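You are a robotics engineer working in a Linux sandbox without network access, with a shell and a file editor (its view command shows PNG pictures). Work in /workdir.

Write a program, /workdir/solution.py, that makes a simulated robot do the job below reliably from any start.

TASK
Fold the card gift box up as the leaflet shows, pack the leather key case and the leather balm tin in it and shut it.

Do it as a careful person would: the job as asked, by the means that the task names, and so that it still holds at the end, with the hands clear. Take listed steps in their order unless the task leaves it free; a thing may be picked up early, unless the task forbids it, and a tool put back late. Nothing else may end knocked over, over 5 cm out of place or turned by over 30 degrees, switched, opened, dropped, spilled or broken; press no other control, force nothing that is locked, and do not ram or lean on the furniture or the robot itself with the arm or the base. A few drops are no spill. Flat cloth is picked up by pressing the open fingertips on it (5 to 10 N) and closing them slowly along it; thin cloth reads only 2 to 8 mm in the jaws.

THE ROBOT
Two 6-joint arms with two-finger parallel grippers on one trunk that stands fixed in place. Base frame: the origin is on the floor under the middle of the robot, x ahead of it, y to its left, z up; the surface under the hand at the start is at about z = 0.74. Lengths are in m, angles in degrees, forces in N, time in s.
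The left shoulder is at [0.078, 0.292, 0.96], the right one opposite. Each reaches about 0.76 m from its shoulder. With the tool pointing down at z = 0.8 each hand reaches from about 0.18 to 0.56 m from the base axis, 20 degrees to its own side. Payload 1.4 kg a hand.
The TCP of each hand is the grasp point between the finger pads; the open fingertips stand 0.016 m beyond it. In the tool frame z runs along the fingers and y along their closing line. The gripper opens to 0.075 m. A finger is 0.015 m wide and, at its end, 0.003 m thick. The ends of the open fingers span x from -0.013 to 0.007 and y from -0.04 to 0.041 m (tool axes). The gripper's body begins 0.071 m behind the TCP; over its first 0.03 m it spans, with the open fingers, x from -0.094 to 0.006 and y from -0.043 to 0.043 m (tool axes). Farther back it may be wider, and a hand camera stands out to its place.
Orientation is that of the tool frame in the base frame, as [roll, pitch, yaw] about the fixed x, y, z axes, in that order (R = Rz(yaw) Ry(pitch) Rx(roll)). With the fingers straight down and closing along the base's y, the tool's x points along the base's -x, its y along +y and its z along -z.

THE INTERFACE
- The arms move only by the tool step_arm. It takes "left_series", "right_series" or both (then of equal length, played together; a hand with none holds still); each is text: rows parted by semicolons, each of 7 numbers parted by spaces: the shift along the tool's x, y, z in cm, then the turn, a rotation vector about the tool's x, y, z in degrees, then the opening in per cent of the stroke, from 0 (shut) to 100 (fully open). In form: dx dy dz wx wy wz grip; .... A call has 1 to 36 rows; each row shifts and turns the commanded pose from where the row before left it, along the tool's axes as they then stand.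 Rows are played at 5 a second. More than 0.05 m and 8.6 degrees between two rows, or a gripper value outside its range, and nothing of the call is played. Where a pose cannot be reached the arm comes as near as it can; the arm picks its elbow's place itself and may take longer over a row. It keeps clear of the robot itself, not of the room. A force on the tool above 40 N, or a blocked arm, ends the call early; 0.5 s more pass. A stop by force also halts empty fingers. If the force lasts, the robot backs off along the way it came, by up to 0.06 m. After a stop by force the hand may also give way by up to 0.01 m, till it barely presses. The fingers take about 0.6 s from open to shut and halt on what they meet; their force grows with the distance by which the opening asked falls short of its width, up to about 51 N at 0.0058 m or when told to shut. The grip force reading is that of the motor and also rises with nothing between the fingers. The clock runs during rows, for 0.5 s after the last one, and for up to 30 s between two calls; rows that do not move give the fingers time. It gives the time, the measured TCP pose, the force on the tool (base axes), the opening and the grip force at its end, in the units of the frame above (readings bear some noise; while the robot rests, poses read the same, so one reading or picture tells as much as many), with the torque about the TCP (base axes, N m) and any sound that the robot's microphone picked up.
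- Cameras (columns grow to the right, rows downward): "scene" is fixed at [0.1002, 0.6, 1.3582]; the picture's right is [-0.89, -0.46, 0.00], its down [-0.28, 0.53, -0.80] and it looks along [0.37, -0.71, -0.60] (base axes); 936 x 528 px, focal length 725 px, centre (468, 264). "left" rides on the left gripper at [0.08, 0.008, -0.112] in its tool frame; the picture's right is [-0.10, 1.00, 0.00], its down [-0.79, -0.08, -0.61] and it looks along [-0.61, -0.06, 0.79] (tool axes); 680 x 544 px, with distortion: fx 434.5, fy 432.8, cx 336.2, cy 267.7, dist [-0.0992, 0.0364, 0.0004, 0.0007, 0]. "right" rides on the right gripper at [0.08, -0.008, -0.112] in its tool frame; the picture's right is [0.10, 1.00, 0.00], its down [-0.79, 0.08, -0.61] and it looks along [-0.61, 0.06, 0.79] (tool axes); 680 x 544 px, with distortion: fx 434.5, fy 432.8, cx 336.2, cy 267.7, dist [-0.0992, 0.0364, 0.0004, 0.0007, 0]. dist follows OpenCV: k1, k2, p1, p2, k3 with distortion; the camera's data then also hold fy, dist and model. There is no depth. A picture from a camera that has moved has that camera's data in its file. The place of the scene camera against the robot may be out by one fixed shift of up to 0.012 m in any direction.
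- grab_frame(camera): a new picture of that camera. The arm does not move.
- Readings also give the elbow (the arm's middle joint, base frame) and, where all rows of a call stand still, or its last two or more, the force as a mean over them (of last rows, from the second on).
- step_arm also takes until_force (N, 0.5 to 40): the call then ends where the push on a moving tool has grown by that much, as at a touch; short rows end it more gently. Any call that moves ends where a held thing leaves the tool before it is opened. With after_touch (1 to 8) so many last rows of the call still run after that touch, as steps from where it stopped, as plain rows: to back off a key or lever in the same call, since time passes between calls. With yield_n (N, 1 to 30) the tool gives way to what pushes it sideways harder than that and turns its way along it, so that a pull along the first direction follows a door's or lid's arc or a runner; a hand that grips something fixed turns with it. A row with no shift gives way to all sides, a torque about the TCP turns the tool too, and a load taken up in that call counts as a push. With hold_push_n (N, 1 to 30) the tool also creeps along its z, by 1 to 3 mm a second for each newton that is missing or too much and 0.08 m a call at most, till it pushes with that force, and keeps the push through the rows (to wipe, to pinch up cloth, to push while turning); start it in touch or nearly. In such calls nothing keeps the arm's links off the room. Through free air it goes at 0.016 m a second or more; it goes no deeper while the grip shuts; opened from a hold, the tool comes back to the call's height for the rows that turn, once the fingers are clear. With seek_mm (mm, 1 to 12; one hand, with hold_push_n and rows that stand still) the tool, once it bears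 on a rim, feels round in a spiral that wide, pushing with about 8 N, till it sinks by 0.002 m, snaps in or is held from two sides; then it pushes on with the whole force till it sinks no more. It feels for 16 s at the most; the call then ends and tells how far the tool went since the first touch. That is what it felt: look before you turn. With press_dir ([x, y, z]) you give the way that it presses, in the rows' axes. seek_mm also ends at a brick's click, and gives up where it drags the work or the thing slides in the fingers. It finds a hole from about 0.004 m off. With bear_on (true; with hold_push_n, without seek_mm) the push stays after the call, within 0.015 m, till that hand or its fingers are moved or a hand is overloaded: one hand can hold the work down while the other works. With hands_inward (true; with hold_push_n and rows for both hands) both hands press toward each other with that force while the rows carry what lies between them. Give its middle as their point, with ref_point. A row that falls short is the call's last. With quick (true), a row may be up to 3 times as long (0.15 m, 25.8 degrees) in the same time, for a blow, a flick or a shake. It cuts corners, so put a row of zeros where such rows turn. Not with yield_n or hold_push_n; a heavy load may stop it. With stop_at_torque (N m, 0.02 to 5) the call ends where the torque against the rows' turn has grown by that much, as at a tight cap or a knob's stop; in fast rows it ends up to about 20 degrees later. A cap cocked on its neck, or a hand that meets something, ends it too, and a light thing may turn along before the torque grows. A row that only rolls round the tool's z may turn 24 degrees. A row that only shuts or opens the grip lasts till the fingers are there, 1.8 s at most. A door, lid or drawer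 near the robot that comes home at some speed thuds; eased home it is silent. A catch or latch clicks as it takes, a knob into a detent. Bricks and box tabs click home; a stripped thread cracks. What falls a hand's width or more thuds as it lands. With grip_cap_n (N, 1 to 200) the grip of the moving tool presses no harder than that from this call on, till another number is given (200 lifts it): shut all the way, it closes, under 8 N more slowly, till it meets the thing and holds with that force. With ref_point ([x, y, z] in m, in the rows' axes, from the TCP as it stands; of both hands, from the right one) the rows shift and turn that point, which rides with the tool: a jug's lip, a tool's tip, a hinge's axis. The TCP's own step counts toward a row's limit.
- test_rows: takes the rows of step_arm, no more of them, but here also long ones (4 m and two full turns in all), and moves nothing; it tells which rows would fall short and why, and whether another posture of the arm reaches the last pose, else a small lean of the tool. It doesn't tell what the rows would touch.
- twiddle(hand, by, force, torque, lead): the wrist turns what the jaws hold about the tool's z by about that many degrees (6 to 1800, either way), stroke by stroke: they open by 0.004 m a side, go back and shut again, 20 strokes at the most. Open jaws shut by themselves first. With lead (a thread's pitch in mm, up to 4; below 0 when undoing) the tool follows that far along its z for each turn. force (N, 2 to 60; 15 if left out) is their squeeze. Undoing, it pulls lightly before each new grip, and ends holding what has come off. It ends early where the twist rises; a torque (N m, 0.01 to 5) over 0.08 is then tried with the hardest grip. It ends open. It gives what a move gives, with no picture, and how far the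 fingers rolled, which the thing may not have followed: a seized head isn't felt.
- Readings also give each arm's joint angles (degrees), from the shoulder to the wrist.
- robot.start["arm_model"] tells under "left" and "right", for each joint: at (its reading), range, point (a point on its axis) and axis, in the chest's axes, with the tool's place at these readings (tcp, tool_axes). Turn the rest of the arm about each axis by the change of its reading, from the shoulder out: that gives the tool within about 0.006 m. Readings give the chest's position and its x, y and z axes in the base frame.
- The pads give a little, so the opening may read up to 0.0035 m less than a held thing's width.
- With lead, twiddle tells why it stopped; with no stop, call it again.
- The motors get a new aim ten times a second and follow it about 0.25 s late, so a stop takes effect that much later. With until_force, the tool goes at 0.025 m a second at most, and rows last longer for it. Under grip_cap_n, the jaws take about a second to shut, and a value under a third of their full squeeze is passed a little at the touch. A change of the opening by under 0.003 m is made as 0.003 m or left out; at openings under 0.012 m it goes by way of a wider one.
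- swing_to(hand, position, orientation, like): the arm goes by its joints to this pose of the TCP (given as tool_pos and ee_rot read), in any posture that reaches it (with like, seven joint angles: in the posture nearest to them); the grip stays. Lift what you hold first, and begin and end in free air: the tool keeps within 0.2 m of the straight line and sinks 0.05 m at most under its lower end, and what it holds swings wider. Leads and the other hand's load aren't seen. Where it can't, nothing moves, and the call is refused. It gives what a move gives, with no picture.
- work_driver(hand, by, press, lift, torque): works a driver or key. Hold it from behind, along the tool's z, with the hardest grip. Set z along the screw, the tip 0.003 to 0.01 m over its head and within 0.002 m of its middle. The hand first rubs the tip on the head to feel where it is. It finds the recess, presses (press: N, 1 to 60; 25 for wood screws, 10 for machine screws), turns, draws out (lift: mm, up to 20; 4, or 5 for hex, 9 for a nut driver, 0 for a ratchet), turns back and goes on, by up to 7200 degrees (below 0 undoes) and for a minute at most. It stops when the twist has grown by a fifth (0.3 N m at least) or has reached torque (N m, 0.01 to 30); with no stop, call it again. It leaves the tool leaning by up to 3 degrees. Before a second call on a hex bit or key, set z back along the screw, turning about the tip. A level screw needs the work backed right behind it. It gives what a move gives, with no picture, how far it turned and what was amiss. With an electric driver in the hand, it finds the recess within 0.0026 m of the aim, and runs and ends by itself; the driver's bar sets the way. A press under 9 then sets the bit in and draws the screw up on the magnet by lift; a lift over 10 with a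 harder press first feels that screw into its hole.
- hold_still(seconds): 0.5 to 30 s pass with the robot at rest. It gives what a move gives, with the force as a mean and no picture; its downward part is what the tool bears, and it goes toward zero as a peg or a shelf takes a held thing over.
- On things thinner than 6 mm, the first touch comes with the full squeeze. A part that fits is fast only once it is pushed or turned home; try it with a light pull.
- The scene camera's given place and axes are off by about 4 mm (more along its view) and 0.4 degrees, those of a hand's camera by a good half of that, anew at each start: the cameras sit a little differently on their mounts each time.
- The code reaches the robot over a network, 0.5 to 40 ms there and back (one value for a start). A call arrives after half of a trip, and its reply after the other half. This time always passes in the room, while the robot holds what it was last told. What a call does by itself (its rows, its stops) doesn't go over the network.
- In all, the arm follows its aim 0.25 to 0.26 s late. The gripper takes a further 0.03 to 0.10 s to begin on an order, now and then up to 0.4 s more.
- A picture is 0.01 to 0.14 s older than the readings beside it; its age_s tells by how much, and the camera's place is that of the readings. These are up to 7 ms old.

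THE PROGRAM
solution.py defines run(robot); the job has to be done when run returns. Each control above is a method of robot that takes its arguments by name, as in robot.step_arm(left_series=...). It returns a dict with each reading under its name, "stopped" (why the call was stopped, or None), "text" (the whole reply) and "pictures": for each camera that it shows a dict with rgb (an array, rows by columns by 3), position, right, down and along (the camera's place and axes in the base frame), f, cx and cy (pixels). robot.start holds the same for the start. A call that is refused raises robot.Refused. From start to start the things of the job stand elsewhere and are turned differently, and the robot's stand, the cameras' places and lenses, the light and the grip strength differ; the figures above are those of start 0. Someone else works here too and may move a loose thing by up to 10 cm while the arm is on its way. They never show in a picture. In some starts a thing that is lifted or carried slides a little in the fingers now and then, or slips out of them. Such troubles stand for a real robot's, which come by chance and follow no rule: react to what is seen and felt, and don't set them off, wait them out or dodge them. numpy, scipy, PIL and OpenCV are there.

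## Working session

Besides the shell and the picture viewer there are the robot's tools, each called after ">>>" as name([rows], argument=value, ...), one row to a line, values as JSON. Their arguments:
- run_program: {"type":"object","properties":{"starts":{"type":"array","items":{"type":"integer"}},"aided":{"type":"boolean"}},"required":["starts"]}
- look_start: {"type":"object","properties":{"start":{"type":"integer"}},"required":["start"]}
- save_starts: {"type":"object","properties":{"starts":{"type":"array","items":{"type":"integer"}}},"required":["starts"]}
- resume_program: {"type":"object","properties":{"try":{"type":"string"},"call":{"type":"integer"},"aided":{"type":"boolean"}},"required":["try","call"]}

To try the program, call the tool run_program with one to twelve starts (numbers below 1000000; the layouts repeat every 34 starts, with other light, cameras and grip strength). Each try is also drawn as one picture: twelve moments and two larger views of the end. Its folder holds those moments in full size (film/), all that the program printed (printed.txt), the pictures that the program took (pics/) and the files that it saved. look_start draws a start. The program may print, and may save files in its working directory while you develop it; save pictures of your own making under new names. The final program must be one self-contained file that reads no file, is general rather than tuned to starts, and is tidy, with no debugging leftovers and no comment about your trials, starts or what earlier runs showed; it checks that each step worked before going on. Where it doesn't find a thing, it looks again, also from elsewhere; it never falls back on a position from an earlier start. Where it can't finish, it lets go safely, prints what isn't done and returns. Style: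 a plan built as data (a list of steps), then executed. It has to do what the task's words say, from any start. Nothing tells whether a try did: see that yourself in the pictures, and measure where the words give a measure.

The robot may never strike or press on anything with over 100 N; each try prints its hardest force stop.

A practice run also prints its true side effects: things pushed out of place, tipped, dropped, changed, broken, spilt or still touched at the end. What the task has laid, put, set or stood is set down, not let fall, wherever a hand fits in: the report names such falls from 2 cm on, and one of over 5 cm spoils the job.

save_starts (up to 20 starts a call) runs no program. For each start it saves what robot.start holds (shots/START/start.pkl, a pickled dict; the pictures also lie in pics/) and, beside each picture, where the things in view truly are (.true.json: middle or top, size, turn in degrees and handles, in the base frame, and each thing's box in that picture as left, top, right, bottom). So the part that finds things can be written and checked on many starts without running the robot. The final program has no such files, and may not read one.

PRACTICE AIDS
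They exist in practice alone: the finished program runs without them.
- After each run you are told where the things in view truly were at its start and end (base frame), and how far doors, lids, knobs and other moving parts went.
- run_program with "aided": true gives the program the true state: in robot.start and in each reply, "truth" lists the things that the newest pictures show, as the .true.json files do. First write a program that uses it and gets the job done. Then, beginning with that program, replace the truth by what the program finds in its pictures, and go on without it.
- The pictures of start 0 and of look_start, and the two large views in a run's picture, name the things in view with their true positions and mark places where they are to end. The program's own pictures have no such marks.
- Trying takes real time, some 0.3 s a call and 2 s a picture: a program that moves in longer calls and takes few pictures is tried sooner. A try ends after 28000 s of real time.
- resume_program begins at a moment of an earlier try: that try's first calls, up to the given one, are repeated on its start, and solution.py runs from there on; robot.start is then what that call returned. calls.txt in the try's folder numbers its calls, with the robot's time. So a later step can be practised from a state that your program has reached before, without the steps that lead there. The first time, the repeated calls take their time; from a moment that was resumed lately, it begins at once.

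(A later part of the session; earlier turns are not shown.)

```bash
cd /workdir; cat src/g_*.py; sed -n 1,330p src/h_*.py
```

```text
# ---------------------------------------------------------------- how a hand meets the card

KEPT = 0.595            # a crease keeps this share of the angle at which it is held
BACK_RESTS = 42.0       # the back wall keeps less, under the weight of the lid
LID_HINGE = np.array([0, 66.5, 51.5])
SIDES = ('side+', 'side-')


def length_of(name):
    """How far a panel stands out from its crease."""
    return ((np.array(PANELS[name].outline) - PANELS[name].hinge) @ PANELS[name].out).max()


def steps(start, end, step):
    return np.linspace(start, end, int(abs(end - start) / step) + 2)[1:]


def ways_across(dips, alongs=(0,)):
    """Ways to set the fingers across a crease: the hand's heading and dip, and the place along the crease."""
    return [(heading, dip, along) for dip in dips for along in alongs for heading in (0, 180)]


def at_crease(frame, how, roll, out, up):
    """The hand with its fingers across a crease, rolled about it; up counts from the card's top."""
    heading, dip, along = how
    return (frame @ shift(along, out, up + CARD / 2 + 5 * sin(abs(dip))) @ turn(X, roll)
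            @ hand_pose((0, 0, 0), heading, dip))


def by_faces(frame, how, angle, grip=25.0):
    """The hand that holds a panel by its faces, with the fingertips at grip from the crease."""
    heading, dip, along = how
    return frame @ turn(X, angle - 90) @ hand_pose((along, 0, grip), heading, dip)


def by_wall(box, name, how):
    """The hand that holds a side or the double front wall from above."""
    if name == 'front':
        return by_faces(box.crease(name) @ shift(y=-3.5), how, 90, 16)
    return by_faces(box.crease(name), how, box.angles[name], 30)


def bending(frame, how, angle, grip, length):
    """Pose and gap of the hand that bends a panel over; far over, the fingers part and the upper one presses on."""
    lean = min(angle - 90, 50)
    gap = CARD + (length - grip + 5) * sin(angle - 90 - lean)
    T = frame @ turn(X, angle) @ shift(how[2], grip, -CARD / 2) @ turn(X, lean - angle) @ shift(y=-gap / 2)
    return T @ hand_pose((0, 0, 0), *how[:2]), gap if angle > 140 else 0.0


def folding(box, name, how, peak):
    """The outermost poses of a hand that folds a flat panel up."""
    frame, length = box.crease(name), length_of(name)
    return [at_crease(frame, how, 0, length - 33, 0), bending(frame, how, peak + 3, 25, length)[0],
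            at_crease(frame, how, 40, 15, 18), by_faces(frame, how, 90, 85)]


def by_top_edge(box, name, how, angle, lift=0.0):
    """The hand that holds an upright ear from above."""
    heading, dip = how[:2]
    frame = box.crease(name)
    up = np.sign(frame[2, 0])
    return frame @ turn(X, angle) @ shift(up * (4 + lift), 40) @ turn(Y, 90 * up) @ hand_pose((0, 0, 0), 90 + heading, dip)


def standing(box, spot, heading, dip, lift=0.0):
    """The hand with its fingertips standing on a spot of the flat card."""
    return hand_pose(carry(box.place, (*spot, CARD / 2 + lift + 5 * sin(abs(dip)))), heading, dip)


def rolling(box, how, front, over, off=0.0):
    """Pose, gap and push of the hand whose upper finger raises the front wall and rolls its upper part over.

    The lower finger then backs the front wall from outside.
    """
    frame = box.crease('front')
    panel = box.bent({'front': front, 'top': over / 2, 'inner': over / 2}).panels()['inner']
    touch = (0, -np.interp(over, (20, 90, 115, 150), (160, 156, 159, 171)),
             -CARD / 2 - off - 18 * sin(max(50 - front - over, 0)))
    _, out, up = carry(inv(frame) @ panel, touch)
    lean = np.interp(front + over, (20, 90, 150, 180, 210, 240), (50, 40, 38, 26, 14, 0))
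    out, up = out + np.interp(over, (60, 120), (3, 0)), up - CARD / 2
    gap = np.clip((np.interp(over, (60, 90), (8, 2)) - out) / cos(lean), 0, 50) if over > 60 else 45.0
    T = at_crease(frame, how, -lean, out + gap / 2 * cos(lean), up - gap / 2 * sin(lean))
    push = panel[:3, 2] * np.interp(over, (15, 40), (2, 6))
    push = push * (1, 1, 0) * np.interp(over, (70, 100), (1, 0)) + Z * min(push[2], np.interp(over, (90, 120), (9, -2)))
    return T, gap, push


def behind_wall(box, how, off=0.0):
    """The hand whose shut fingers push the back wall from outside, just under the lid."""
    wall = box.panels()['back']
    lean = np.interp(90 - np.degrees(np.arcsin(np.clip(wall[2, 2], -1, 1))), (50, 90), (62, 35))
    return (pose(carry(wall, (how[2], 104, -CARD / 2 - 2.5 - off))) @ turn(Z, yaw_of(box.place)) @ turn(X, -lean)
            @ hand_pose((0, 0, 0), *how[:2]))


def on_lid(box, how, swung, off=0.0):
    """The hand whose shut fingers push the lid from behind, when it has swung so far from flat."""
    lid = box.bent({'back': min(swung, 90), 'lid': max(swung - 90, 0)}).panels()['lid']
    _, out, up = carry(inv(box.crease('back')) @ lid, (0, 192, -CARD - off))
    return at_crease(box.crease('back'), how, -np.interp(swung, (50, 90, 150, 180), (58, 45, 32, 28)), out, up - CARD / 2)


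def at_front(box, how, y, z, lean):
    """The hand that leans out over the front wall, its shut fingertips at y and z of the box."""
    return at_crease(box.crease('front'), how, -lean, PANELS['front'].hinge[1] - y, z - CARD / 2)


def around(place, how, lift=0.0):
    """The hand with its fingers around a thing: how gives its turn against the thing, its dip and its roll."""
    askew, dip, roll = how
    return hand_pose(place[:3, 3] + (5 + 5 * sin(abs(dip)) + 35 * sin(abs(roll)) + lift) * Z, yaw_of(place) + askew, dip, roll)


def lies_between(start, goal):
    """The ways in which the box lies as it slides, turns and tips from one lie to another."""
    middle = (0, 50, 0)
    spin, tilt = wrap(yaw_of(goal.place) - yaw_of(start.place)), goal.tilt - start.tilt
    run = carry(goal.place, middle) - carry(start.place, middle)
    lies = []
    for share in steps(0, 1, 1 / max(norm(run) / 18, abs(spin) / 5, abs(tilt) / 5, 2)):
        place = pose(run * share) @ turn(Z, spin * share, carry(start.place, middle)) @ start.place
        lies.append(start.at(place @ turn(X, -start.tilt - tilt * share, np.array([0, 66.5, -CARD / 2])), 'base'))
    return lies[:-1] + [goal]


def lies_near(box, goal, slack):
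    run, spin = apart(box.place @ shift(y=50), goal.place @ shift(y=50))
    return run < slack and spin < slack / 3 and box.resting == goal.resting


# ---------------------------------------------------------------- the job

# Where the box lies for a piece of work: x counts from the line along which work is done.
# On its back, it is the middle of the lid that lies there.
Lie = namedtuple('Lie', 'x y yaw resting', defaults=['base'])


def require(condition, complaint):
    if not condition:
        raise Failure(complaint)


class Job(Bench):

    # ------------------------------------------------------------ moving the box

    @property
    def line(self):
        """How far ahead work is done: in good reach, short of the leaflet and well on the table."""
        leaflet = carry(self.table.leaflet, [(0, LEAFLET_WIDTH / 2, 0), (0, -LEAFLET_WIDTH / 2, 0)])[:, 0].min()
        return max(min(400, leaflet - 175), self.table.near + 92)

    def off_leaflet(self, box):
        lack = max(15 - to_leaflet(self.table, box.corners()).min(), 0)
        return box.at(pose(-lack / cos(LEAFLET_LEAN) * self.table.leaflet[:3, 0]) @ box.place)

    def lying(self, lie):
        place = box_at(self.line + lie.x, lie.y, lie.yaw) @ shift(y=-190 * (lie.resting == 'back'))
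        return self.off_leaflet(self.box.at(place, lie.resting))

    def take_wall(self, arm, name, how):
        T = by_wall(self.box, name, how)
        self.rig.play(self.travel(arm, T @ shift(z=-60), 50).to(T, step=14).to(gap=0, rows=4), grip_cap_n=SQUEEZE)
        require(1 < arm.gap < 13, 'the %s hand has missed the wall' % arm.side)

    def carry_box(self, arm, goal):
        """Slides and tips the box, which the hand holds, till it lies as goal does."""
        way, held = Way(arm), inv(self.box.panels()['base']) @ arm.aim.pose
        for box in lies_between(self.box, goal):
            way.add(self.off_leaflet(box).panels()['base'] @ held, push=-1.5 * Z * (goal.tilt == self.box.tilt))
        self.box = self.off_leaflet(goal)
        self.rig.play(way.wait(2), carrying=True)

    def let_go(self, arm):
        self.rig.play(Way(arm).to(push=0 * Z, rows=2).wait(3, 45).to(arm.aim.pose @ shift(z=-60)))

    def bring(self, lie, slack=25.0):
        """Takes the box by an upright wall and moves it, in as many goes as the reach asks, till it lies so."""
        walls = ['front'] if self.box.angles['inner'] > 60 else [name for name in SIDES if self.box.angles[name] > 70]
        options = [(name, how) for how in ways_across((0, 12, -12, 24, 36), (0, 30, -30)) for name in walls]
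        for _ in range(4):
            if lies_near(self.box, self.lying(lie), slack):
                return
            path = [self.box] + [self.off_leaflet(box) for box in lies_between(self.box, self.lying(lie))]
            for count in (len(path), len(path) // 2 + 1, len(path) // 4 + 1):
                grips = {arm: self.roomiest(arm, options, lambda option: [
                    by_wall(path[k], *option) @ shift(z=-back)
                    for k in (0, count - 1, count // 2) for back in (0, 60)], enough=20) for arm in (self.left, self.right)}
                arm = max(grips, key=lambda arm: min(grips[arm][1], 20) - 0.1 * abs(grips[arm][0][1][1]))
                if grips[arm][1] > 8:
                    break
            require(grips[arm][1] > 0, 'no hand reaches a wall')
            self.park(self.other(arm))
            self.take_wall(arm, *grips[arm][0])
            self.carry_box(arm, path[count - 1])
            self.let_go(arm)
            if count < len(path):
                self.inspect(arm)
        require(lies_near(self.box, self.lying(lie), slack), 'the box does not get to its place')

    def stances(self, arm, spot):
        home = homeward(arm, carry(self.box.place, (*spot, 0)))
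        return [(spot, home + by, dip) for dip in (0, 12, 24, 36) for by in (0, 30, -30, 60, -60, 90, -90)]

    def pin(self, arm, stances, beside, force):
        """Pins the card to the table with shut fingertips, clear of the poses that the other hand will take."""
        stance = self.choose(arm, stances, lambda stance: [standing(self.box, *stance) @ shift(z=-back)
                                                           for back in (0, 75)], beside)
        T = standing(self.box, *stance)
        self.rig.play(self.travel(arm, T @ shift(z=-75), 0).to(pose(8 * Z) @ T, step=20))
        self.rig.settle(arm, within=2)
        self.rig.play(Way(arm).to(T, rows=2).to(push=-force * Z, rows=3))

    def unpin(self, arm):
        self.rig.play(Way(arm).to(push=0 * Z, rows=3).to(arm.aim.pose @ shift(z=-75)))

    def drag(self, arm, run):
        """Slides the flat blank along under the open fingertips."""
        stances = [stance for spot in ((0, 0), (0, 90), (0, -90), (0, 180)) for stance in self.stances(arm, spot)]
        stance = self.choose(arm, sorted(stances, key=lambda stance: stance[2]), lambda stance: [
            pose(by) @ standing(self.box, *stance) for by in (0 * run, run)])
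        T = standing(self.box, *stance)
        self.park(self.other(arm))
        self.rig.play(self.travel(arm, pose(12 * Z) @ T, STROKE).to(T, rows=2).to(push=-12 * Z, rows=3)
                      .to(push=3.5 * unit(run) - 12 * Z, rows=2).by(run, step=12).wait(1).to(push=0 * Z, rows=4).by(30 * Z))
        self.box = self.box.at(pose(run) @ self.box.place)

    # ------------------------------------------------------------ the sides, the wings and the flap

    def prise(self, arm, name, how):
        """Pins the parent with one finger and rolls the panel's edge up with the other, so that it stays a little raised."""
        frame, length = self.box.crease(name), length_of(name)
        span = length * cos(self.box.angles[name])

        def rolled(roll, gap, back, lift=0.0):
            T = at_crease(frame, how, roll, -back + (gap / 2 + 1) * cos(roll), (gap / 2 + 1) * sin(roll) + lift)
            pinned = carry(frame, (how[2], -back + 12 * (roll < 0), 0)) - T[:3, 3]
            push = -26 * frame[:3, 2] - 2 * frame[:3, 1]
            return T, np.r_[push, np.cross(pinned, push)]

        back = min(STROKE - 10 - span, 16)
        wide = back + span + 10
        self.rig.play(self.travel(arm, rolled(-2.3, wide, back, 25)[0], wide).to(rolled(-2.3, wide, back, 6)[0], step=8))
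        self.rig.settle(arm)
        T, push = rolled(-2.3, wide, back)
        self.rig.play(Way(arm).to(T, step=4).to(push=push, rows=3).wait(2))
        T, push = rolled(-2.3, back + span, back)
        self.rig.play(Way(arm).to(T, 0, push, rows=3).wait(3), grip_cap_n=13)
        back = np.clip(arm.gap - span, 1, 22)
        for start, end in ((-2.3, 10), (10, 20), (20, 30), (30, 40)):
            way = Way(arm)
            for roll in steps(start, end, 5.5):
                T, push = rolled(roll, back * cos(roll) + np.sqrt(length**2 - (back * sin(roll))**2), back)
                way.add(T, 0, push)
            self.rig.play(way.wait(1))
        self.rig.rest(2)
        way = Way(arm).wait(1, min(arm.gap + 15, STROKE))
        for roll in steps(40, 0, 7):
            T, push = rolled(roll, length + 14, 1)
            way.add(T, length + 14, push * 0.6)
        self.rig.play(way.wait(1), grip_cap_n=SQUEEZE)

    def stand_up(self, arm, name, how, angle=24.0):
        """With one finger in the crease, shuts the fingers on a panel that is a little raised, which stands it upright."""
        frame, length = self.box.crease(name), length_of(name)
        way = Way(arm)
        for bent in steps(angle - 5, 90, 6):
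            climbed = max(length * (1 - sin(angle) / sin(min(bent, 50))), 0)
            gap = (length - climbed) * cos(bent)
            way.add(at_crease(frame, how, 0, climbed * cos(bent) + gap / 2, climbed * sin(bent)), max(gap - 5, 0),
                    -10 * frame[:3, 2])
        self.rig.play(way.to(gap=0, rows=2).to(push=-3 * frame[:3, 2], rows=2))

    def straddle(self, arm, name, how):
        """Shuts the fingers on a panel that is already well raised."""
        frame, span = self.box.crease(name), length_of(name) * cos(self.box.angles[name])
        T = by_faces(frame, how, 90, 20)
        beside = pose(span / 2 * frame[:3, 1]) @ T
        self.rig.play(self.travel(arm, pose(45 * Z) @ beside, min(abs(span) + 35, STROKE)).to(beside, step=12)
                      .to(T, 0, -3 * Z, rows=5).wait(2))

    def overbend(self, arm, name, how, peak):
        """Holds an upright panel so far over that it springs back to where it is wanted."""
        frame, length, rest = self.box.crease(name), length_of(name), max(KEPT * peak, 87)
        grip = np.clip(carry(inv(frame), arm.pose[:3, 3])[2], 6, length - 8)
        way = Way(arm).to(by_faces(frame, how, 90, grip), rows=2).wait(2)
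        for bent in steps(90, peak + 3, 6):
            way.add(*bending(frame, how, bent, grip, length), -6 * frame[:3, 2])
        self.rig.play(way.wait(2))
        self.rig.rest(5)
        way = Way(arm)
        for bent in steps(peak + 3, rest, 6):
            way.add(*bending(frame, how, bent, grip, length), -2 * frame[:3, 2])
        self.rig.play(way.wait(1).to(gap=45, push=0 * Z, rows=3).to(by_faces(frame, how, rest, 85)))
        self.box = self.box.bent({name: KEPT * peak})

    def fold_up(self, arm, name, peak):
        """Folds a side, a wing or the flap up where the box lies."""
        def grip():
            alongs = (0,) if name.startswith('wing') else (0, 25, -25)
            return self.choose(arm, ways_across((10, 0, 20, -10, 30, -20), alongs),
                               lambda how: folding(self.box, name, how, peak))

        heading = yaw_of(self.box.crease(name)) + grip()[0]
        self.inspect(arm, [name], heading, 6)
        if self.attempt and self.box.angles[name] > KEPT * peak - 8:
            return
        how = grip()
        if self.box.angles[name] < 33:
            self.prise(arm, name, how)
            self.stand_up(arm, name, how)
        else:
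            self.straddle(arm, name, how)
        require(1 < arm.gap < 7, 'the %s has not come up' % name)
        self.overbend(arm, name, how, peak)
        self.inspect(arm, [name], heading)
        require(self.box.angles[name] > KEPT * peak - 13, 'the %s has sprung back' % name)

    def handiest_side(self, box, peak):
        """The hand and the side that are best for each other as the blank lies, and the room that they have."""
        rooms = {(arm, name): self.roomiest(arm, ways_across((10, 0, 20), (0, 25, -25)),
                                            lambda how: folding(box, name, how, peak), enough=20)[1]
                 for arm in (self.right, self.left) for name in SIDES
                 if carry(box.crease(name), (0, 30, 0))[0] > self.table.near}
        best = max(rooms, key=lambda pair: min(rooms[pair], 20))
        return *best, rooms[best]

    def fold_first_side(self, peak):
        """Drags the blank to where a hand has room to fold one of its sides, and folds that."""
        raised = [name for name in SIDES if self.box.angles[name] > 20]
        arm, name, room = self.handiest_side(self.box, peak)
        for _ in range(0 if raised else 5):
            if room > 12:
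                break
            self.inspect(arm)
            x, y = self.box.place[:2, 3]
            runs = sorted((np.array([self.line + dx - x, to - y, 0]) for dx in (30, 0, -30) for to in range(-200, 61, 65)), key=norm)
            boxes = (self.off_leaflet(self.box.at(pose(run) @ self.box.place)) for run in runs)
            goal = next((box for box in boxes if self.handiest_side(box, peak)[2] >= 20), None)
            require(goal, 'there is no room to fold a side')
            arm = self.handiest_side(goal, peak)[0]
            self.drag(arm, (goal.place - self.box.place)[:3, 3])
            if not self.look_again(arm):
                self.relocate((), arm)
            arm, name, room = self.handiest_side(self.box, peak)
        self.fold_side(arm, (raised or [name])[0], peak)

    def look_again(self, arm):
        self.hover(arm, carry(self.box.place, (0, 30, 0)), height=180)
        return self.look(arm, [self.box], (30, 5), {})

    def fold_side(self, arm, name, peak):
        self.fold_up(arm, name, peak)
        self.box = self.box.bent({'front ear' + name[-1]: -10, 'back ear' + name[-1]: -10})

    def fold_second_side(self, lie, peak):
        self.bring(lie)
        self.fold_side(self.right, min(SIDES, key=self.box.angles.get), peak)

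    def fold_on_lid(self, side, name, lie, peak):
        self.bring(lie, 35)
        self.fold_up(self.rig.arms[side], name, peak)

    # ------------------------------------------------------------ the ears

    def turn_ear(self, arm, name, how, peak):
        angle, rest = self.box.angles[name], KEPT * peak
        self.rig.play(self.travel(arm, by_top_edge(self.box, name, how, angle, 45), 36))
        self.rig.settle(arm)
        self.rig.play(Way(arm).to(by_top_edge(self.box, name, how, angle), step=12).to(gap=0, rows=4))
        require(1 < arm.gap < 7, 'the %s is not between the fingers' % name)
        way = Way(arm)
        for bent in steps(angle, peak, 8):
            way.add(by_top_edge(self.box, name, how, bent))
        self.rig.play(way.wait(2))
        self.rig.rest(5)
        way = Way(arm)
        for bent in steps(peak, rest, 8):
            way.add(by_top_edge(self.box, name, how, bent))
        self.rig.play(way.to(gap=30, rows=3).to(by_top_edge(self.box, name, how, rest, 70), step=15))
        self.box = self.box.bent({name: rest})

    def turn_ears(self, side, ears, lie, spots, peak):
        """One hand pins the blank at one of the spots while the other turns two ears in."""
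        def poses(name, how):
            return [by_top_edge(self.box, name, how, angle) for angle in (-10, 50, 100, peak)]

        arm = self.rig.arms[side]
        self.bring(lie)
        self.inspect(arm, SIDES + ears * (self.attempt > 0), doubt=5)
        grips = {name: self.choose(arm, ways_across((0, 10, -10, 20, -20, 30)), lambda how: poses(name, how))
                 for name in ears if self.box.angles[name] < 78}
        holder = self.other(arm)
        self.pin(holder, [stance for spot in spots for stance in self.stances(holder, spot)],
                 [arm.aim.pose] + [T for name, how in grips.items() for T in poses(name, how)], 16)
        for name, how in grips.items():
            self.turn_ear(arm, name, how, peak)
        self.unpin(holder)
        self.inspect(arm, ears)
        require(min(self.box.angles[name] for name in ears) > 75, 'an ear has sprung back')

    # ------------------------------------------------------------ the front wall

    def raise_front(self, lie):
        """One hand lifts the box so that the other gets under the front wall, then holds it down while that is raised."""
        arm, holder = self.left, self.right
        if self.box.angles['front'] > 28:
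            return
        self.bring(lie, 70)
        self.inspect(holder)
        goal = self.lying(lie)
        how = self.choose(arm, ways_across((0, 10, 20, -10), (50, 25, 0)),
                          lambda how: [rolling(goal, how, front, 0)[0] for front in (0, 40, 75)])
        held = self.choose(holder, ways_across((0, 12, -12, 24), (0, 25)), lambda held: [
            pose(lift * Z) @ by_wall(box, 'side-', held) for box in (self.box, goal) for lift in (0, 50)],
            [rolling(goal, how, 75, 10)[0]])
        self.take_wall(holder, 'side-', held)
        self.carry_box(holder, goal)
        under, outward = rolling(self.box, how, 0, 0)[0], -self.box.place[:3, 1]
        self.rig.play(Way(holder).by(50 * Z, push=0 * Z, step=15), self.travel(arm, pose(25 * outward + 8 * Z) @ under, 0),
                      carrying=True)
        self.rig.settle(arm)
        self.rig.play(Way(arm).to(pose(20 * outward) @ under, push=-1 * Z, rows=2).to(under, step=8).wait(1))
        self.rig.play(Way(holder).by(-50 * Z, step=12).to(push=-14 * Z, rows=3).wait(1))
        way = Way(arm)
        for front in steps(8, 75, 4.5):
            way.add(*rolling(self.box, how, front, 10))
        self.rig.play(way.wait(1))
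        self.rig.rest(3)
        way = Way(arm)
        for front in steps(75, 40, 8):
            way.add(rolling(self.box, how, front, 0, (75 - front) / 2)[0], push=0 * Z)
        self.rig.play(way.to(way.last.pose @ shift(z=-70)))
        self.let_go(holder)
        self.box = self.box.bent({'front': 39})
        self.inspect(arm, ['front'])
        require(self.box.angles['front'] > 25, 'the front wall has not come up')

    def roll_over(self, arm, how):
        """Pushes the front wall upright, rolls its upper part inward, pinches both flat and draws the inner wall down."""
        front, over = self.box.angles['front'], min(self.box.angles['top'] + self.box.angles['inner'], 120)
        frame, (T, gap, _) = self.box.crease('front'), rolling(self.box, how, front, over, 18)
        way = self.travel(arm, T @ shift(z=-70), gap).to(T, step=20).to(rolling(self.box, how, front, over)[0], step=8)
        for angle in steps(front, 90, 7):
            way.add(*rolling(self.box, how, angle, max(over, 5)))
        self.rig.play(way.wait(1))
        way = Way(arm)
        for angle in steps(max(over, 5), 150, 4):
            way.add(*rolling(self.box, how, 90, angle))
        self.rig.play(way.wait(3))
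        way = Way(arm).to(at_crease(frame, how, 0, -16, 3), 36, -1 * Z, rows=3).wait(3)
        for gap in (30, 24, 18, 12):
            way.to(at_crease(frame, how, 0, 2 - gap / 2, 3), gap, rows=2).wait(2)
        self.rig.play(way)
        self.rig.play(Way(arm).to(at_crease(frame, how, 0, -2.5, 3), 0, rows=2).wait(5), grip_cap_n=28)
        require(6 < arm.gap < 13, 'the inner wall is not between the fingers')
        self.rig.rest(3)
        way = Way(arm).to(at_crease(frame, how, 0, -2.5, 0), push=-14 * Z, rows=3)
        self.rig.play(way.to(push=-30 * Z, rows=12).wait(4).to(push=0 * Z, rows=6).wait(2))
        self.rig.play(Way(arm).wait(4, 30).by(75 * Z), grip_cap_n=SQUEEZE)
```

```bash
cd /workdir; sed -n 331,700p src/h_*.py; cat src/z_dev.py
```

```text
        self.box = self.box.bent({'front': 90, 'top': 80, 'inner': 100})

    def lock_front(self, lie):
        """Rolls the front wall over the ears and presses its tabs into their slots."""
        arm, holder, creases = self.left, self.right, ('front', 'top', 'inner')
        if self.attempt:
            self.inspect(arm, creases)
        self.rig.heard = ''
        how = self.choose(arm, ways_across((10, 0, 20, -10)), lambda how: [
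            rolling(self.box, how, *angles)[0] for angles in ((40, 0), (90, 0), (90, 60), (90, 120), (90, 150))])
        self.rig.play(self.travel(arm, pose(-90 * self.box.place[:3, 1]) @ rolling(self.box, how, 90, 0)[0]))
        self.pin(holder, [((0, 44), yaw_of(self.box.place) + 90 + by, dip) for dip in (42, 35, 48) for by in (0, 8, -8)],
                 [rolling(self.box, how, 90, 150)[0]], 26)
        if sum(self.box.angles[name] for name in creases) < 250:
            self.roll_over(arm, how)
        for along, force in ((0, 28), (45, 30), (-45, 30)):
            if self.rig.heard.count('click') < 2:
                T = at_crease(self.box.crease('front'), (how[0], 0, along), 0, -4.5, 54)
                self.rig.play(Way(arm).to(pose(12 * Z) @ T, 0).wait(3))
                self.rig.settle(arm)
                self.rig.play(Way(arm).to(T, rows=3).to(push=-force * Z, rows=10).wait(3).to(push=0 * Z, rows=4).by(40 * Z))
        self.unpin(holder)
        require(self.rig.heard.count('click') >= 2, 'the tabs have not clicked home')
        self.box = self.box.bent(dict.fromkeys(creases + SIDES + ('front ear+', 'front ear-'), 90.0))

    # ------------------------------------------------------------ the back wall

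    def raise_back(self, lie, then):
        """One hand rocks the box forward, the other backs the wall while the box comes down again."""
        def rocked(share, back=None):
            tilt = turn(X, 50 * (1 - share), np.array([0, -68, -CARD / 2]))
            return level.at(level.place @ tilt).bent({'back': 92 * share if back is None else back})

        holder, arm = self.left, self.right
        if self.box.angles['back'] > 33:
            return
        self.inspect(holder)
        level = self.lying(lie)
        how = self.choose(arm, ways_across((0, 10, -10, 20, -20)), lambda how: [
            behind_wall(box, how) @ shift(z=-back) for box, back in (
                (rocked(0), 190), (rocked(0), 0), (rocked(1), 0), (rocked(1, 53), 0), (rocked(1, 53), 160))])
        self.box = self.box.bent({'back': BACK_RESTS})
        tipped = self.lying(then)
        held = self.choose(holder, ways_across((0, 12, -12, 24), (0, 30, -30)), lambda held: [
            by_wall(box, 'front', held) for box in (self.box, level, rocked(0), tipped)])
        self.box = self.box.bent({'back': level.angles['back']})
        self.take_wall(holder, 'front', held)
        self.carry_box(holder, level)
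        way, behind = Way(holder), behind_wall(rocked(0), how, 12)
        for share in steps(1, 0, 0.1):
            way.add(by_wall(rocked(share, 0), 'front', held), push=-2 * Z)
        self.rig.play(way, self.travel(arm, behind @ shift(z=-190), 0), carrying=True)
        self.rig.play(Way(arm).to(behind))
        self.rig.settle(holder, arm, within=2)
        holding, pushing = Way(holder), Way(arm)
        for share in steps(0, 1, 0.045):
            box = rocked(share)
            push = 6 * share * box.panels()['back'][:3, 2]
            holding.add(by_wall(box, 'front', held), push=-push - (2 + 6 * share) * Z)
            pushing.add(behind_wall(box, how), push=push)
        self.rig.play(holding.wait(1), pushing.wait(1))
        self.rig.rest(5)
        way = Way(arm)
        for back in steps(90, 53, 7):
            way.add(behind_wall(rocked(1, back), how, (90 - back) / 4), push=0 * Z)
        self.rig.play(way.to(way.last.pose @ shift(z=-160)), Way(holder).to(push=-2 * Z, rows=4))
        self.box = level.bent({'back': BACK_RESTS})
        self.park(arm)
        self.carry_box(holder, tipped)
        self.let_go(holder)
        self.inspect(arm, ['back'], doubt=8)
        require(self.box.angles['back'] > 30, 'the back wall has not stayed up')

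    def stand(self, lie):
        self.inspect(self.left, ['back'], doubt=5)
        self.bring(lie)
        self.inspect(self.left, ['back'], doubt=5)
        require(self.box.resting == 'base', 'the box does not stand on its base')

    # ------------------------------------------------------------ the key case and the tin

    def clearance(self, name, T, gap=STROKE):
        """How far the fingertips of a hand that takes one thing stay from the other."""
        tips = np.vstack([filled(carry(T, finger)) for finger in hand_parts('left', gap)[:2]])
        return min([to_thing(other, place, tips[tips[:, 2] < TABLE + 26]).min(initial=99)
                    for other, place in self.things.items() if other != name], default=99)

    def grips_on(self, name, dips, rolls=(0,), askews=(0,)):
        """The ways to take a thing in which the fingers stay clear of the other one."""
        askews = (0, 30, -30, 60, -60, 90) if name == 'balm tin' else askews
        grips = [(askew + flip, dip, roll) for dip in dips for roll in rolls for askew in askews for flip in (0, 180)]
        return [how for how in grips if self.clearance(name, around(self.things[name], how)) > 6]

    def take(self, name, how):
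        arm, place = self.left, self.things[name]
        self.rig.play(self.travel(arm, around(place, how, 35), STROKE))
        self.rig.settle(arm, within=1.5)
        self.rig.play(Way(arm).to(around(place, how), step=10).wait(1))
        require(arm.lack < 9, 'a finger has landed on the %s' % name)
        self.rig.play(Way(arm).to(gap=0, rows=6), grip_cap_n=25)
        require(abs(arm.gap - THINGS[name].width) < 9, 'the %s is not between the fingers' % name)

    def put_aside(self, name, x):
        """Slides a thing to the left, out of the way of the box; over the other one it is lifted."""
        arm, start = self.left, self.find(name)
        if start[1, 3] > 340 and abs(start[0, 3] - self.table.near) > 45:
            return
        others = [(other, place) for other, place in self.things.items() if other != name]

        def free(place, margin):
            outline = carry(place, block(*np.outer(THINGS[name][:2], np.linspace(-0.5, 0.5, 5)), [0]))
            return all(to_thing(*other, outline).min() > margin for other in others)

        x, y = max(340, self.table.near + 55) + x, np.clip(self.table.left - 55, 345, 375)
        goals = [on_table(x + by, y, 0 if name == 'key case' else yaw_of(start)) for by in (0, 30, 60, 100, 150)]
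        goal = next((goal for goal in goals if free(goal, 18)), goals[-1])
        grips = self.grips_on(name, (0, 15, -15, 30, 40), (0, 10, -10), (0, 15, -15, 28, -28))

        def ends(option):
            (askew, dip, roll), end = option
            square = 180 * round(askew / 180) if name == 'key case' else askew
            return around(start, (askew, dip, roll)), around(goal @ turn(Z, end), (square, dip, roll))

        option = self.choose(arm, [(how, end) for how in grips for end in (0, 180, 25, -25, 155, -155)], ends)
        self.take(name, option[0])
        first, last = ends(option)
        clear = all(free(blend(start, goal @ turn(Z, 180 * round(wrap(yaw_of(start) - yaw_of(goal)) / 180)), share), 12)
                    for share in steps(0.15, 1, 0.1))
        lift = (3 if clear else 28) * Z
        self.things[name] = goal @ turn(Z, option[1])
        self.rig.play(Way(arm).by(lift, step=10).swing(pose(lift) @ last, step=20).to(last, step=10).wait(2), carrying=True)
        self.rig.play(Way(arm).to(gap=STROKE, rows=3).by(50 * Z), grip_cap_n=SQUEEZE)
        require(self.find(name)[1, 3] > 320, 'the %s has not come along' % name)

    def is_packed(self, name):
        x, y, _ = carry(inv(self.box.place), self.things[name][:3, 3])
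        return abs(x) < 65 and abs(y) < 45

    def pack(self, name, spot):
        """Lifts a thing over the wall and sets it down on a spot of the base, the key case with its length from front to back."""
        arm = self.left
        start = self.find(name)
        if self.is_packed(name):
            return
        goal = self.box.place @ shift(*spot, CARD / 2)
        grips = self.grips_on(name, (0, 10, 20, 30), askews=(0, 15, -15, 28, -28))

        def poses(option):
            how, end = option
            return [around(start, how), around(start, how, 64), around(goal, (end, *how[1:]), 62), around(goal, (end, *how[1:]))]

        option = self.choose(arm, [(how, end) for how in grips for end in (90, 270)], poses)
        self.take(name, option[0])
        _, lifted, above, down = poses(option)
        self.rig.play(Way(arm).to(lifted, step=20).swing(above, step=30), carrying=True)
        self.things[name] = goal @ turn(Z, 90)
        self.rig.settle(arm, within=1.5)
        self.rig.play(Way(arm).to(pose(5 * Z) @ down, step=15).to(down, push=-2 * Z, rows=3).wait(1), carrying=True)
        require(arm.lack < 12, 'the %s does not go in' % name)
        self.rig.play(Way(arm).to(gap=arm.gap + 10, push=0 * Z, rows=4).by(85 * Z, step=20), grip_cap_n=SQUEEZE)
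        self.find(name, CARD)
        require(self.is_packed(name), 'the %s is not in the box' % name)

    # ------------------------------------------------------------ shutting

    def on_arc(self, arm):
        """How far from the lid's hinge the fingertips are, and how far the lid under them has swung."""
        _, y, z = carry(inv(self.box.place), arm.pose[:3, 3]) - LID_HINGE
        return np.hypot(y, z), bearing(y, z) + 1.5

    def follow_lid(self, arm, radius):
        """Takes the box to have slid with the fingertips that rest on its lid. Returns how far the lid has swung."""
        _, y, z = carry(inv(self.box.place), arm.pose[:3, 3]) - LID_HINGE
        self.box = self.box.at(self.box.place @ shift(y=y + np.sqrt(max(radius**2 - z**2, 0))))
        return self.on_arc(arm)[1]

    def lowering(self, arm, degrees):
        """The hand's aim when the lid under it has swung on by so much."""
        tip = carry(self.box.place @ turn(X, degrees, LID_HINGE) @ inv(self.box.place), arm.aim.pose[:3, 3])
        return pose(tip, arm.aim.pose[:3, :3])

    def shut(self):
        """One hand swings the lid over and presses it home; the other pins the box, then tucks the flap in."""
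        tucker, arm = self.left, self.right
        self.inspect(tucker, ['back', 'lid'], doubt=5)
        swung, outward = min(self.box.angles['back'] + self.box.angles['lid'], 145), -self.box.place[:3, 1]
        tuck = self.choose(tucker, ways_across((0, 10, -10, 20)), lambda how: [
            at_front(self.box, how, *at) for at in ((-62, 54, 45), (-104, 60, 0), (-50, 59, 33), (-130, 110, 30))])
        how = self.choose(arm, ways_across((0, 10, -10, 20), (15, 0)), lambda how: [
            on_lid(self.box, how, swung, 20) @ shift(z=-100)] + [on_lid(self.box, how, at) for at in (swung, 90, 150, 180)])
        self.rig.play(self.travel(tucker, at_front(self.box, tuck, -62, 64, 45) @ shift(z=-60), 0)
                      .to(at_front(self.box, tuck, -62, 64, 45)),
                      self.travel(arm, on_lid(self.box, how, swung, 20) @ shift(z=-100), 0))
        self.rig.settle(tucker)
        self.rig.play(Way(tucker).to(at_front(self.box, tuck, -62, 54, 45), rows=2).to(push=-16 * Z, rows=3),
                      Way(arm).to(on_lid(self.box, how, swung, 20)))
        way = Way(arm)
        for at in steps(swung, 151, 7):
            push = np.interp(at, (40, 90, 150), (0, 1.5, 3)) * (sin(at) * outward + cos(at) * Z)
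            way.add(on_lid(self.box, how, at), push=push)
        self.rig.play(way.wait(2))
        for _ in range(3):
            if self.on_arc(arm)[1] < 150:
                self.rig.play(Way(arm).to(self.lowering(arm, min(153 - self.on_arc(arm)[1], 8)), rows=2).wait(1))
        radius, swung = self.on_arc(arm)
        require(140 < swung < 162, 'the lid does not swing over')
        arm.stay()
        self.rig.play(Way(arm).add(push=0.6 * outward - 4 * Z),
                      Way(tucker).wait(2).to(push=0 * Z, rows=3).to(at_front(self.box, tuck, -68, 59, 48))
                      .to(at_front(self.box, tuck, -106, 60, 30)).to(at_front(self.box, tuck, -104, 60, 0)))
        self.follow_lid(arm, radius)
        way = Way(tucker)
        for y, lean, force in ((-82, 0, 0.5), (-72, 7, 1.5), (-62, 18, 2.5), (-50, 33, 3.5)):
            way.to(at_front(self.box, tuck, y, 59, lean), push=-force * outward, rows=2)
        self.rig.play(way.wait(1), Way(arm).wait(2).to(push=2 * outward - 6.5 * Z, rows=6))
        for force in (8, 10, 12, 14):
            swung = self.follow_lid(arm, radius)
            lack = np.clip(-50 - carry(inv(self.box.place), tucker.pose[:3, 3])[1], -10, 12)
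            if swung > 163:
                break
            if lack > 3:
                self.rig.play(Way(tucker).by(-lack * outward, rows=2).wait(1))
            arm.stay()
            self.rig.play(Way(arm).add(push=2 * outward - (force - 2) * Z)
                          .to(self.lowering(arm, 167 - swung), push=2 * outward - force * Z, rows=4).wait(1))
        swung = self.follow_lid(arm, radius)
        require(swung > 161, 'the flap does not go in')
        arm.stay()
        self.rig.play(Way(tucker).to(at_front(self.box, tuck, -75, 64, 33), push=0 * Z, rows=3)
                      .to(at_front(self.box, tuck, -130, 110, 30)),
                      Way(arm).add(push=-7 * Z).wait(3).to(self.lowering(arm, 182 - swung), push=-11 * Z, rows=5).wait(2))
        self.rig.rest(5)
        self.follow_lid(arm, radius)
        self.rig.play(Way(arm).to(push=0 * Z, rows=5).by(30 * Z, step=8))
        self.box = self.box.bent({'back': 89, 'lid': 92, 'flap': 88})
        self.inspect(tucker, ['back', 'lid'], yaw_of(self.box.place))
        require(self.box.angles['back'] + self.box.angles['lid'] > 172, 'the lid has sprung open')

    # ------------------------------------------------------------ carrying out a plan

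    def withdraw(self):
        """Lets go of whatever the hands hold or press, and takes them out of the way."""
        for arm in (self.left, self.right):
            try:
                arm.stay()
                arm.trim = np.zeros(6)
                way = Way(arm).wait(2).wait(3, min(arm.gap + 25, STROKE) if arm.gap > 1 else 0)
                if self.box and arm.pose[2, 3] < TABLE + self.box.top:
                    backs = np.linspace(60 + 130 * norm(arm.pose[:2, 2]), 0, 6)
                    way.to(next((T for T in (arm.pose @ shift(z=-back) for back in backs) if self.room(arm, T) > 0), arm.pose))
                self.rig.play(way, grip_cap_n=SQUEEZE)
                self.park(arm)
            except (Failure, self.rig.robot.Refused) as trouble:
                print('While letting go: %s' % trouble)

    def carry_out(self, step):
        """Tries a step till it has worked, each time from what then shows. Tells whether it did."""
        for self.attempt in range(ATTEMPTS):
            try:
                if self.attempt and step.act is not Job.survey:
                    self.relocate(step.creases, self.left)
                step.act(self, **step.details)
                return True
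            except (Failure, self.rig.robot.Refused) as trouble:
                print('Trying to %s: %s' % (step.what, trouble))
                self.withdraw()
        return False


# ---------------------------------------------------------------- the plan

# creases names those that the step may leave at any angle if it goes wrong.
Step = namedtuple('Step', 'what act details creases', defaults=[{}, ()])
ATTEMPTS = 4
FRONT_EARS, BACK_EARS = ('front ear+', 'front ear-'), ('back ear+', 'back ear-')
ON_LID = Lie(-10, -50, 165, 'back')

PLAN = [
    Step('find the blank, the leaflet and the things', Job.survey),
    Step('put the balm tin aside', Job.put_aside, dict(name='balm tin', x=0)),
    Step('put the key case aside', Job.put_aside, dict(name='key case', x=105)),
    Step('fold one side up', Job.fold_first_side, dict(peak=146), SIDES),
    Step('fold the other side up', Job.fold_second_side, dict(lie=Lie(0, -20, 150), peak=146), SIDES),
    Step('turn the front ears in', Job.turn_ears, dict(
        side='left', ears=FRONT_EARS, lie=Lie(0, 50, 175), spots=((0, 180), (0, 225), (0, 140)), peak=153), FRONT_EARS),
    Step('turn the back ears in', Job.turn_ears, dict(
        side='right', ears=BACK_EARS, lie=Lie(0, -50, 190), spots=((0, -150), (0, -165)), peak=156), BACK_EARS),
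    Step('raise the front wall', Job.raise_front, dict(lie=Lie(5, -30, 180)), ('front',)),
    Step('roll the front wall in and lock it', Job.lock_front, dict(lie=Lie(5, -30, 180)), ('front', 'top', 'inner')),
    Step('raise the back wall', Job.raise_back, dict(lie=Lie(0, 10, 180), then=ON_LID), ('back',)),
    Step('fold the near wing', Job.fold_on_lid, dict(side='right', name='wing+', lie=ON_LID, peak=160), ('wing+',)),
    Step('fold the far wing', Job.fold_on_lid, dict(side='right', name='wing-', lie=ON_LID, peak=160), ('wing-',)),
    Step('fold the flap', Job.fold_on_lid, dict(side='left', name='flap', lie=ON_LID, peak=104), ('flap',)),
    Step('stand the box on its base', Job.stand, dict(lie=Lie(0, 20, 180)), ('back',)),
    Step('pack the key case', Job.pack, dict(name='key case', spot=(-36, 3))),
    Step('pack the balm tin', Job.pack, dict(name='balm tin', spot=(30, 3))),
    Step('shut the box', Job.shut, {}, ('back', 'lid')),
]


def run(robot):
    job = Job(robot)
    for number, step in enumerate(PLAN):
        if not job.carry_out(step):
            print('Not done: %s.' % '; '.join(later.what for later in PLAN[number:]))
            return
    job.withdraw()
    print('The box is folded, packed and shut.')


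# ================================================================ development only
import pickle, sys, os, time, traceback
np.set_printoptions(precision=1, suppress=True, linewidth=200)
LOG=open('log.txt','w')
def log(*a): print(*a,file=LOG,flush=True)
_print=print
def print(*a,**k):
    _print(*a,**k)
    if not k: _print('PRINT',*a,file=LOG,flush=True)
TRUE={'front':'front wall','top':'wall top','inner':'inner wall','back':'back wall','lid':'lid','flap':'lid flap'}
for _k,_w in(('+','right'),('-','left')): TRUE.update({'side'+_k:_w+' side','front ear'+_k:_w+' front ear','back ear'+_k:_w+' back ear','wing'+_k:_w+' lid wing'})
SHORT={n:(''.join(w[0] for w in n.split())+n[-1] if ' ' in n else n[0]+n[-1] if n[-1] in '+-' else n[:2]) for n in TRUE}
class Spy:
    def __init__(s,robot):
        s.robot=robot;s.calls=0;s.truth={};s.fresh={};s.start=robot.start;s.Refused=robot.Refused;s.t=0;s.take(robot.start);s.gauge=np.eye(4);s.shown={}
    def take(s,r):
        if 'truth' in r:
            s.fresh={t['name'].replace('card gift box ',''):t for t in r['truth']};s.truth.update(s.fresh)
        s.t=r.get('t',s.t)
    def __getattr__(s,n):
        def f(**k):
            r=getattr(s.robot,n)(**k);s.calls+=1;s.take(r)
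            if n=='step_arm' and r['stopped']: log('   STOP',s.calls,r['stopped'][:150])
            if n!='grab_frame':
                for line in r['text'].split('\n'):
                    if any(w in line.lower() for w in('click','thud','sound','short','crack','heard','reach')): log('   TEXT',s.calls,line[:200])
            return r
        return f
def true_box(spy):
    T=spy.truth;b=T['card gift box'];A={n:T[t]['now'] for n,t in TRUE.items() if t in T}
    if b['tilt']>25 and A.get('back',0)>20 and 'lid' in T and T['lid']['pivot'][2]<.748:
        N=[n for n in('back','lid','flap','wing+','wing-') if TRUE[n] in spy.fresh] or['back','lid']
        P=np.array([T[TRUE[n]]['pivot'][:2] for n in N])*1000;Q=np.array([{'lid':(0,117.6),'wing+':(82,179.3),'wing-':(-82,179.3)}.get(n,PANELS[n].hinge) for n in N],float)
        ax=T[TRUE[N[0]]]['axis'];y0=bearing(*ax[:2])+{'wing+':90,'wing-':-90}.get(N[0],0);p,q=P-P.mean(0),Q-Q.mean(0)
        yaw=bearing((p*q).sum()+3000*cos(y0),(q[:,0]*p[:,1]-q[:,1]*p[:,0]).sum()+3000*sin(y0))
        return Box(spy.gauge@box_at(*(P.mean(0)-turn(Z,yaw)[:2,:2]@Q.mean(0)),yaw),A,'back')
    P=[np.array(b['centre'][:2])*1000];Q=[(0,0)]
    for n in('side+','side-','front','back'):
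        t=spy.fresh.get(TRUE[n])
        if t and 'card gift box' in spy.fresh: P.append(np.array(t['pivot'][:2])*1000);Q.append(PANELS[n].hinge)
    P,Q=np.array(P),np.array(Q,float);p,q=P-P.mean(0),Q-Q.mean(0)
    yaw=bearing((p*q).sum()+3000*cos(b['yaw']),(q[:,0]*p[:,1]-q[:,1]*p[:,0]).sum()+3000*sin(b['yaw']))
    c=P.mean(0)-turn(Z,yaw)[:2,:2]@Q.mean(0)
    return Box(spy.gauge@box_at(*c,yaw),A)
def true_thing(spy,n):
    t=spy.truth.get('leather '+n);return t and spy.gauge@pose(np.array(t['centre'])*1000)@turn(Z,t['yaw'])
def aided(spy): return 'card gift box' in spy.truth
def where(box): return '%.0f %.0f %.0f%s'%(*box.place[:2,3],yaw_of(box.place)%360,'B'*(box.resting=='back'))
def angs(box,names): return ' '.join('%s=%.0f'%(SHORT[n],box.angles[n]) for n in names)
def v3(v): return '[%s]'%' '.join('%.0f'%x for x in np.round(v)+0)
def caller():
    f=sys._getframe(2);return '%s:%d'%(f.f_code.co_name,f.f_lineno-f.f_code.co_firstlineno)
def note(tag,*arms):
    spy=JOB.rig.robot
    if not aided(spy) and JOB.box is None: return
    t=true_box(spy) if aided(spy) else JOB.box;B=inv(t.place);b=spy.truth.get('card gift box',{})
    ch=[n for n,a in t.angles.items() if abs(a-spy.shown.get(n,0))>1.5];spy.shown.update({n:t.angles[n] for n in ch})
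    log(' ',spy.calls,tag,*['%s%s a%s F%s g%.1f/%.0f'%(a.side[0].upper(),v3(carry(B,a.pose[:3,3])),v3(B[:3,:3]@(a.aim.pose-a.pose)[:3,3]),v3(B[:3,:3]@a.force),a.gap,a.squeeze) for a in arms],'|',where(t),angs(t,ch),'tilt%s'%b['tilt'] if b.get('tilt') else '')
_play=Rig.play
def _logged(self,*ways,**o):
    c=caller()
    try: return _play(self,*ways,**o)
    finally:
        if c.split(':')[0] not in('park','hover','settle','overview','survey'): note(c,*[w.arm for w in ways])
Rig.play=_logged
_find_thing=find_thing
def find_thing(view,name,table,height=0.0):
    s,P=_find_thing(view,name,table,height);spy=JOB.rig.robot;T=true_thing(spy,name)
    if caller().startswith('find'): log(' ',spy.calls,'find',name,'%.2f'%s,v3(P[:2,3]),'%.0f'%yaw_of(P),*([] if T is None else['err',v3((P-T)[:2,3]),'%.0f'%(wrap(2*(yaw_of(P)-yaw_of(T)))/2*(name[0]=='k')),'z%.0f'%T[2,3]]))
    return s,P
_track=track_box
def track_box(view,sil,box,spread,creases):
    fit=_track(view,sil,box,spread,creases);spy=JOB.rig.robot;b=fit.box;extra=[]
    if aided(spy):
        t=true_box(spy);m=(0,190*(t.resting=='back'),0);extra=['| err',v3(carry(inv(t.place)@b.place,m)[:2]-m[:2]),'%.1f'%wrap(yaw_of(b.place)-yaw_of(t.place)),angs(t,creases),'m%.2f'%sil.misfit(t),'B'*(t.resting=='back')]
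    log(' ',spy.calls,'look',view.stance.arm.side[0].upper(),'m%.2f s%.0f sh%.2f'%(sil.misfit(b),sil.score(b),fit.share),where(b),angs(b,creases),*extra)
    return fit
class Dev(Job):
    def view(self,arm):
        v=Job.view(self,arm);spy=self.rig.robot
        os.makedirs('views',exist_ok=True);t=true_box(spy) if aided(spy) else None
        pickle.dump(dict(view={k:x for k,x in v.__dict__.items() if k not in('light','stance','pale','redness')},true=t and(t.place,t.angles,t.resting),prior=(self.box.place,dict(self.box.angles),self.box.resting) if self.box else None,table=self.table and tuple(self.table),things=dict(self.things)),open('views/%03d.pkl'%spy.calls,'wb'))
        return v
    def calibrate(self,sights,overview):
        miss=Job.calibrate(self,sights,overview);spy=self.rig.robot;extra=[]
        if aided(spy):
            spy.gauge=np.eye(4);spy.gauge=self.box.place@inv(true_box(spy).place);extra=['gauge',v3((self.box.place-inv(spy.gauge)@self.box.place)[:2,3]),'%.1f'%yaw_of(spy.gauge)]
        log(' ',spy.calls,'calibrated',len(sights),'miss %.2f'%miss,where(self.box),'table',v3([*self.table[:2],*self.table.leaflet[:2,3],yaw_of(self.table.leaflet)]),'line %.0f'%self.line,*extra,'lens',self.left.lens,self.right.lens)
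        return miss
    def choose(self,arm,options,poses_for,beside=(),enough=12.0):
        o,r=self.roomiest(arm,options,poses_for,beside,enough);c=caller()
        if not c.startswith('hover') or r<12: log('   chose',c,arm.side[0].upper(),re.sub(r'np.\w+\(|(\.\d+\)?)','',str(o)),'room %.0f'%r)
        if r<0: raise Failure('the %s hand cannot reach there'%arm.side)
        return o
    def carry_out(self,step):
        save(step.what);return Job.carry_out(self,step)
def plain(o):
    if isinstance(o,Box): return('BOX',o.place,o.angles,o.resting)
    if isinstance(o,Table): return('TABLE',*o)
    return o
def save(tag):
    spy=JOB.rig.robot
    d=dict(arms={s:dict(a.__dict__,aim=tuple(a.aim)) for s,a in JOB.rig.arms.items()},job={k:plain(v) for k,v in JOB.__dict__.items() if k not in('rig','left','right')},calls=spy.calls,truth=spy.truth,gauge=spy.gauge,what=tag)
    pickle.dump(d,open('state_%d.pkl'%spy.calls,'wb'));log('STEP',tag,'call',spy.calls,'t=%.0f'%spy.t,time.strftime('%H:%M:%S'))
def begin(robot,run_dir=None,call=None):
    global JOB
    spy=Spy(robot);JOB=Dev(spy);JOB.first=0
    if run_dir:
        d=pickle.load(open('/workdir/runs/%s/state_%d.pkl'%(run_dir,call),'rb'))
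        for s,a in d['arms'].items(): JOB.rig.arms[s].__dict__.update(a,aim=Aim(*a['aim']))
        for k,v in d['job'].items():
            if k in('left','right'): continue
            if isinstance(v,tuple) and len(v) and isinstance(v[0],str): v=Box(*v[1:]) if v[0]=='BOX' else Table(*v[1:]) if v[0]=='TABLE' else v
            setattr(JOB,k,v)
        spy.calls=d['calls'];spy.truth=d['truth']|spy.truth;spy.gauge=d.get('gauge',np.eye(4))
        JOB.first=next((i for i,s in enumerate(PLAN) if s.what==d.get('what')),0)
    return JOB
def go(j,last=99):
    for step in PLAN[j.first:last]:
        if not j.carry_out(step): log('GAVE UP',step.what);return
    save('end' if last>=len(PLAN) else PLAN[last].what)
    if last>=len(PLAN): j.withdraw();log('DONE',*([angs(true_box(j.rig.robot),TRUE)] if aided(j.rig.robot) else[]))
def run(robot):
    try: experiment(robot)
    except Exception: log(traceback.format_exc())
```

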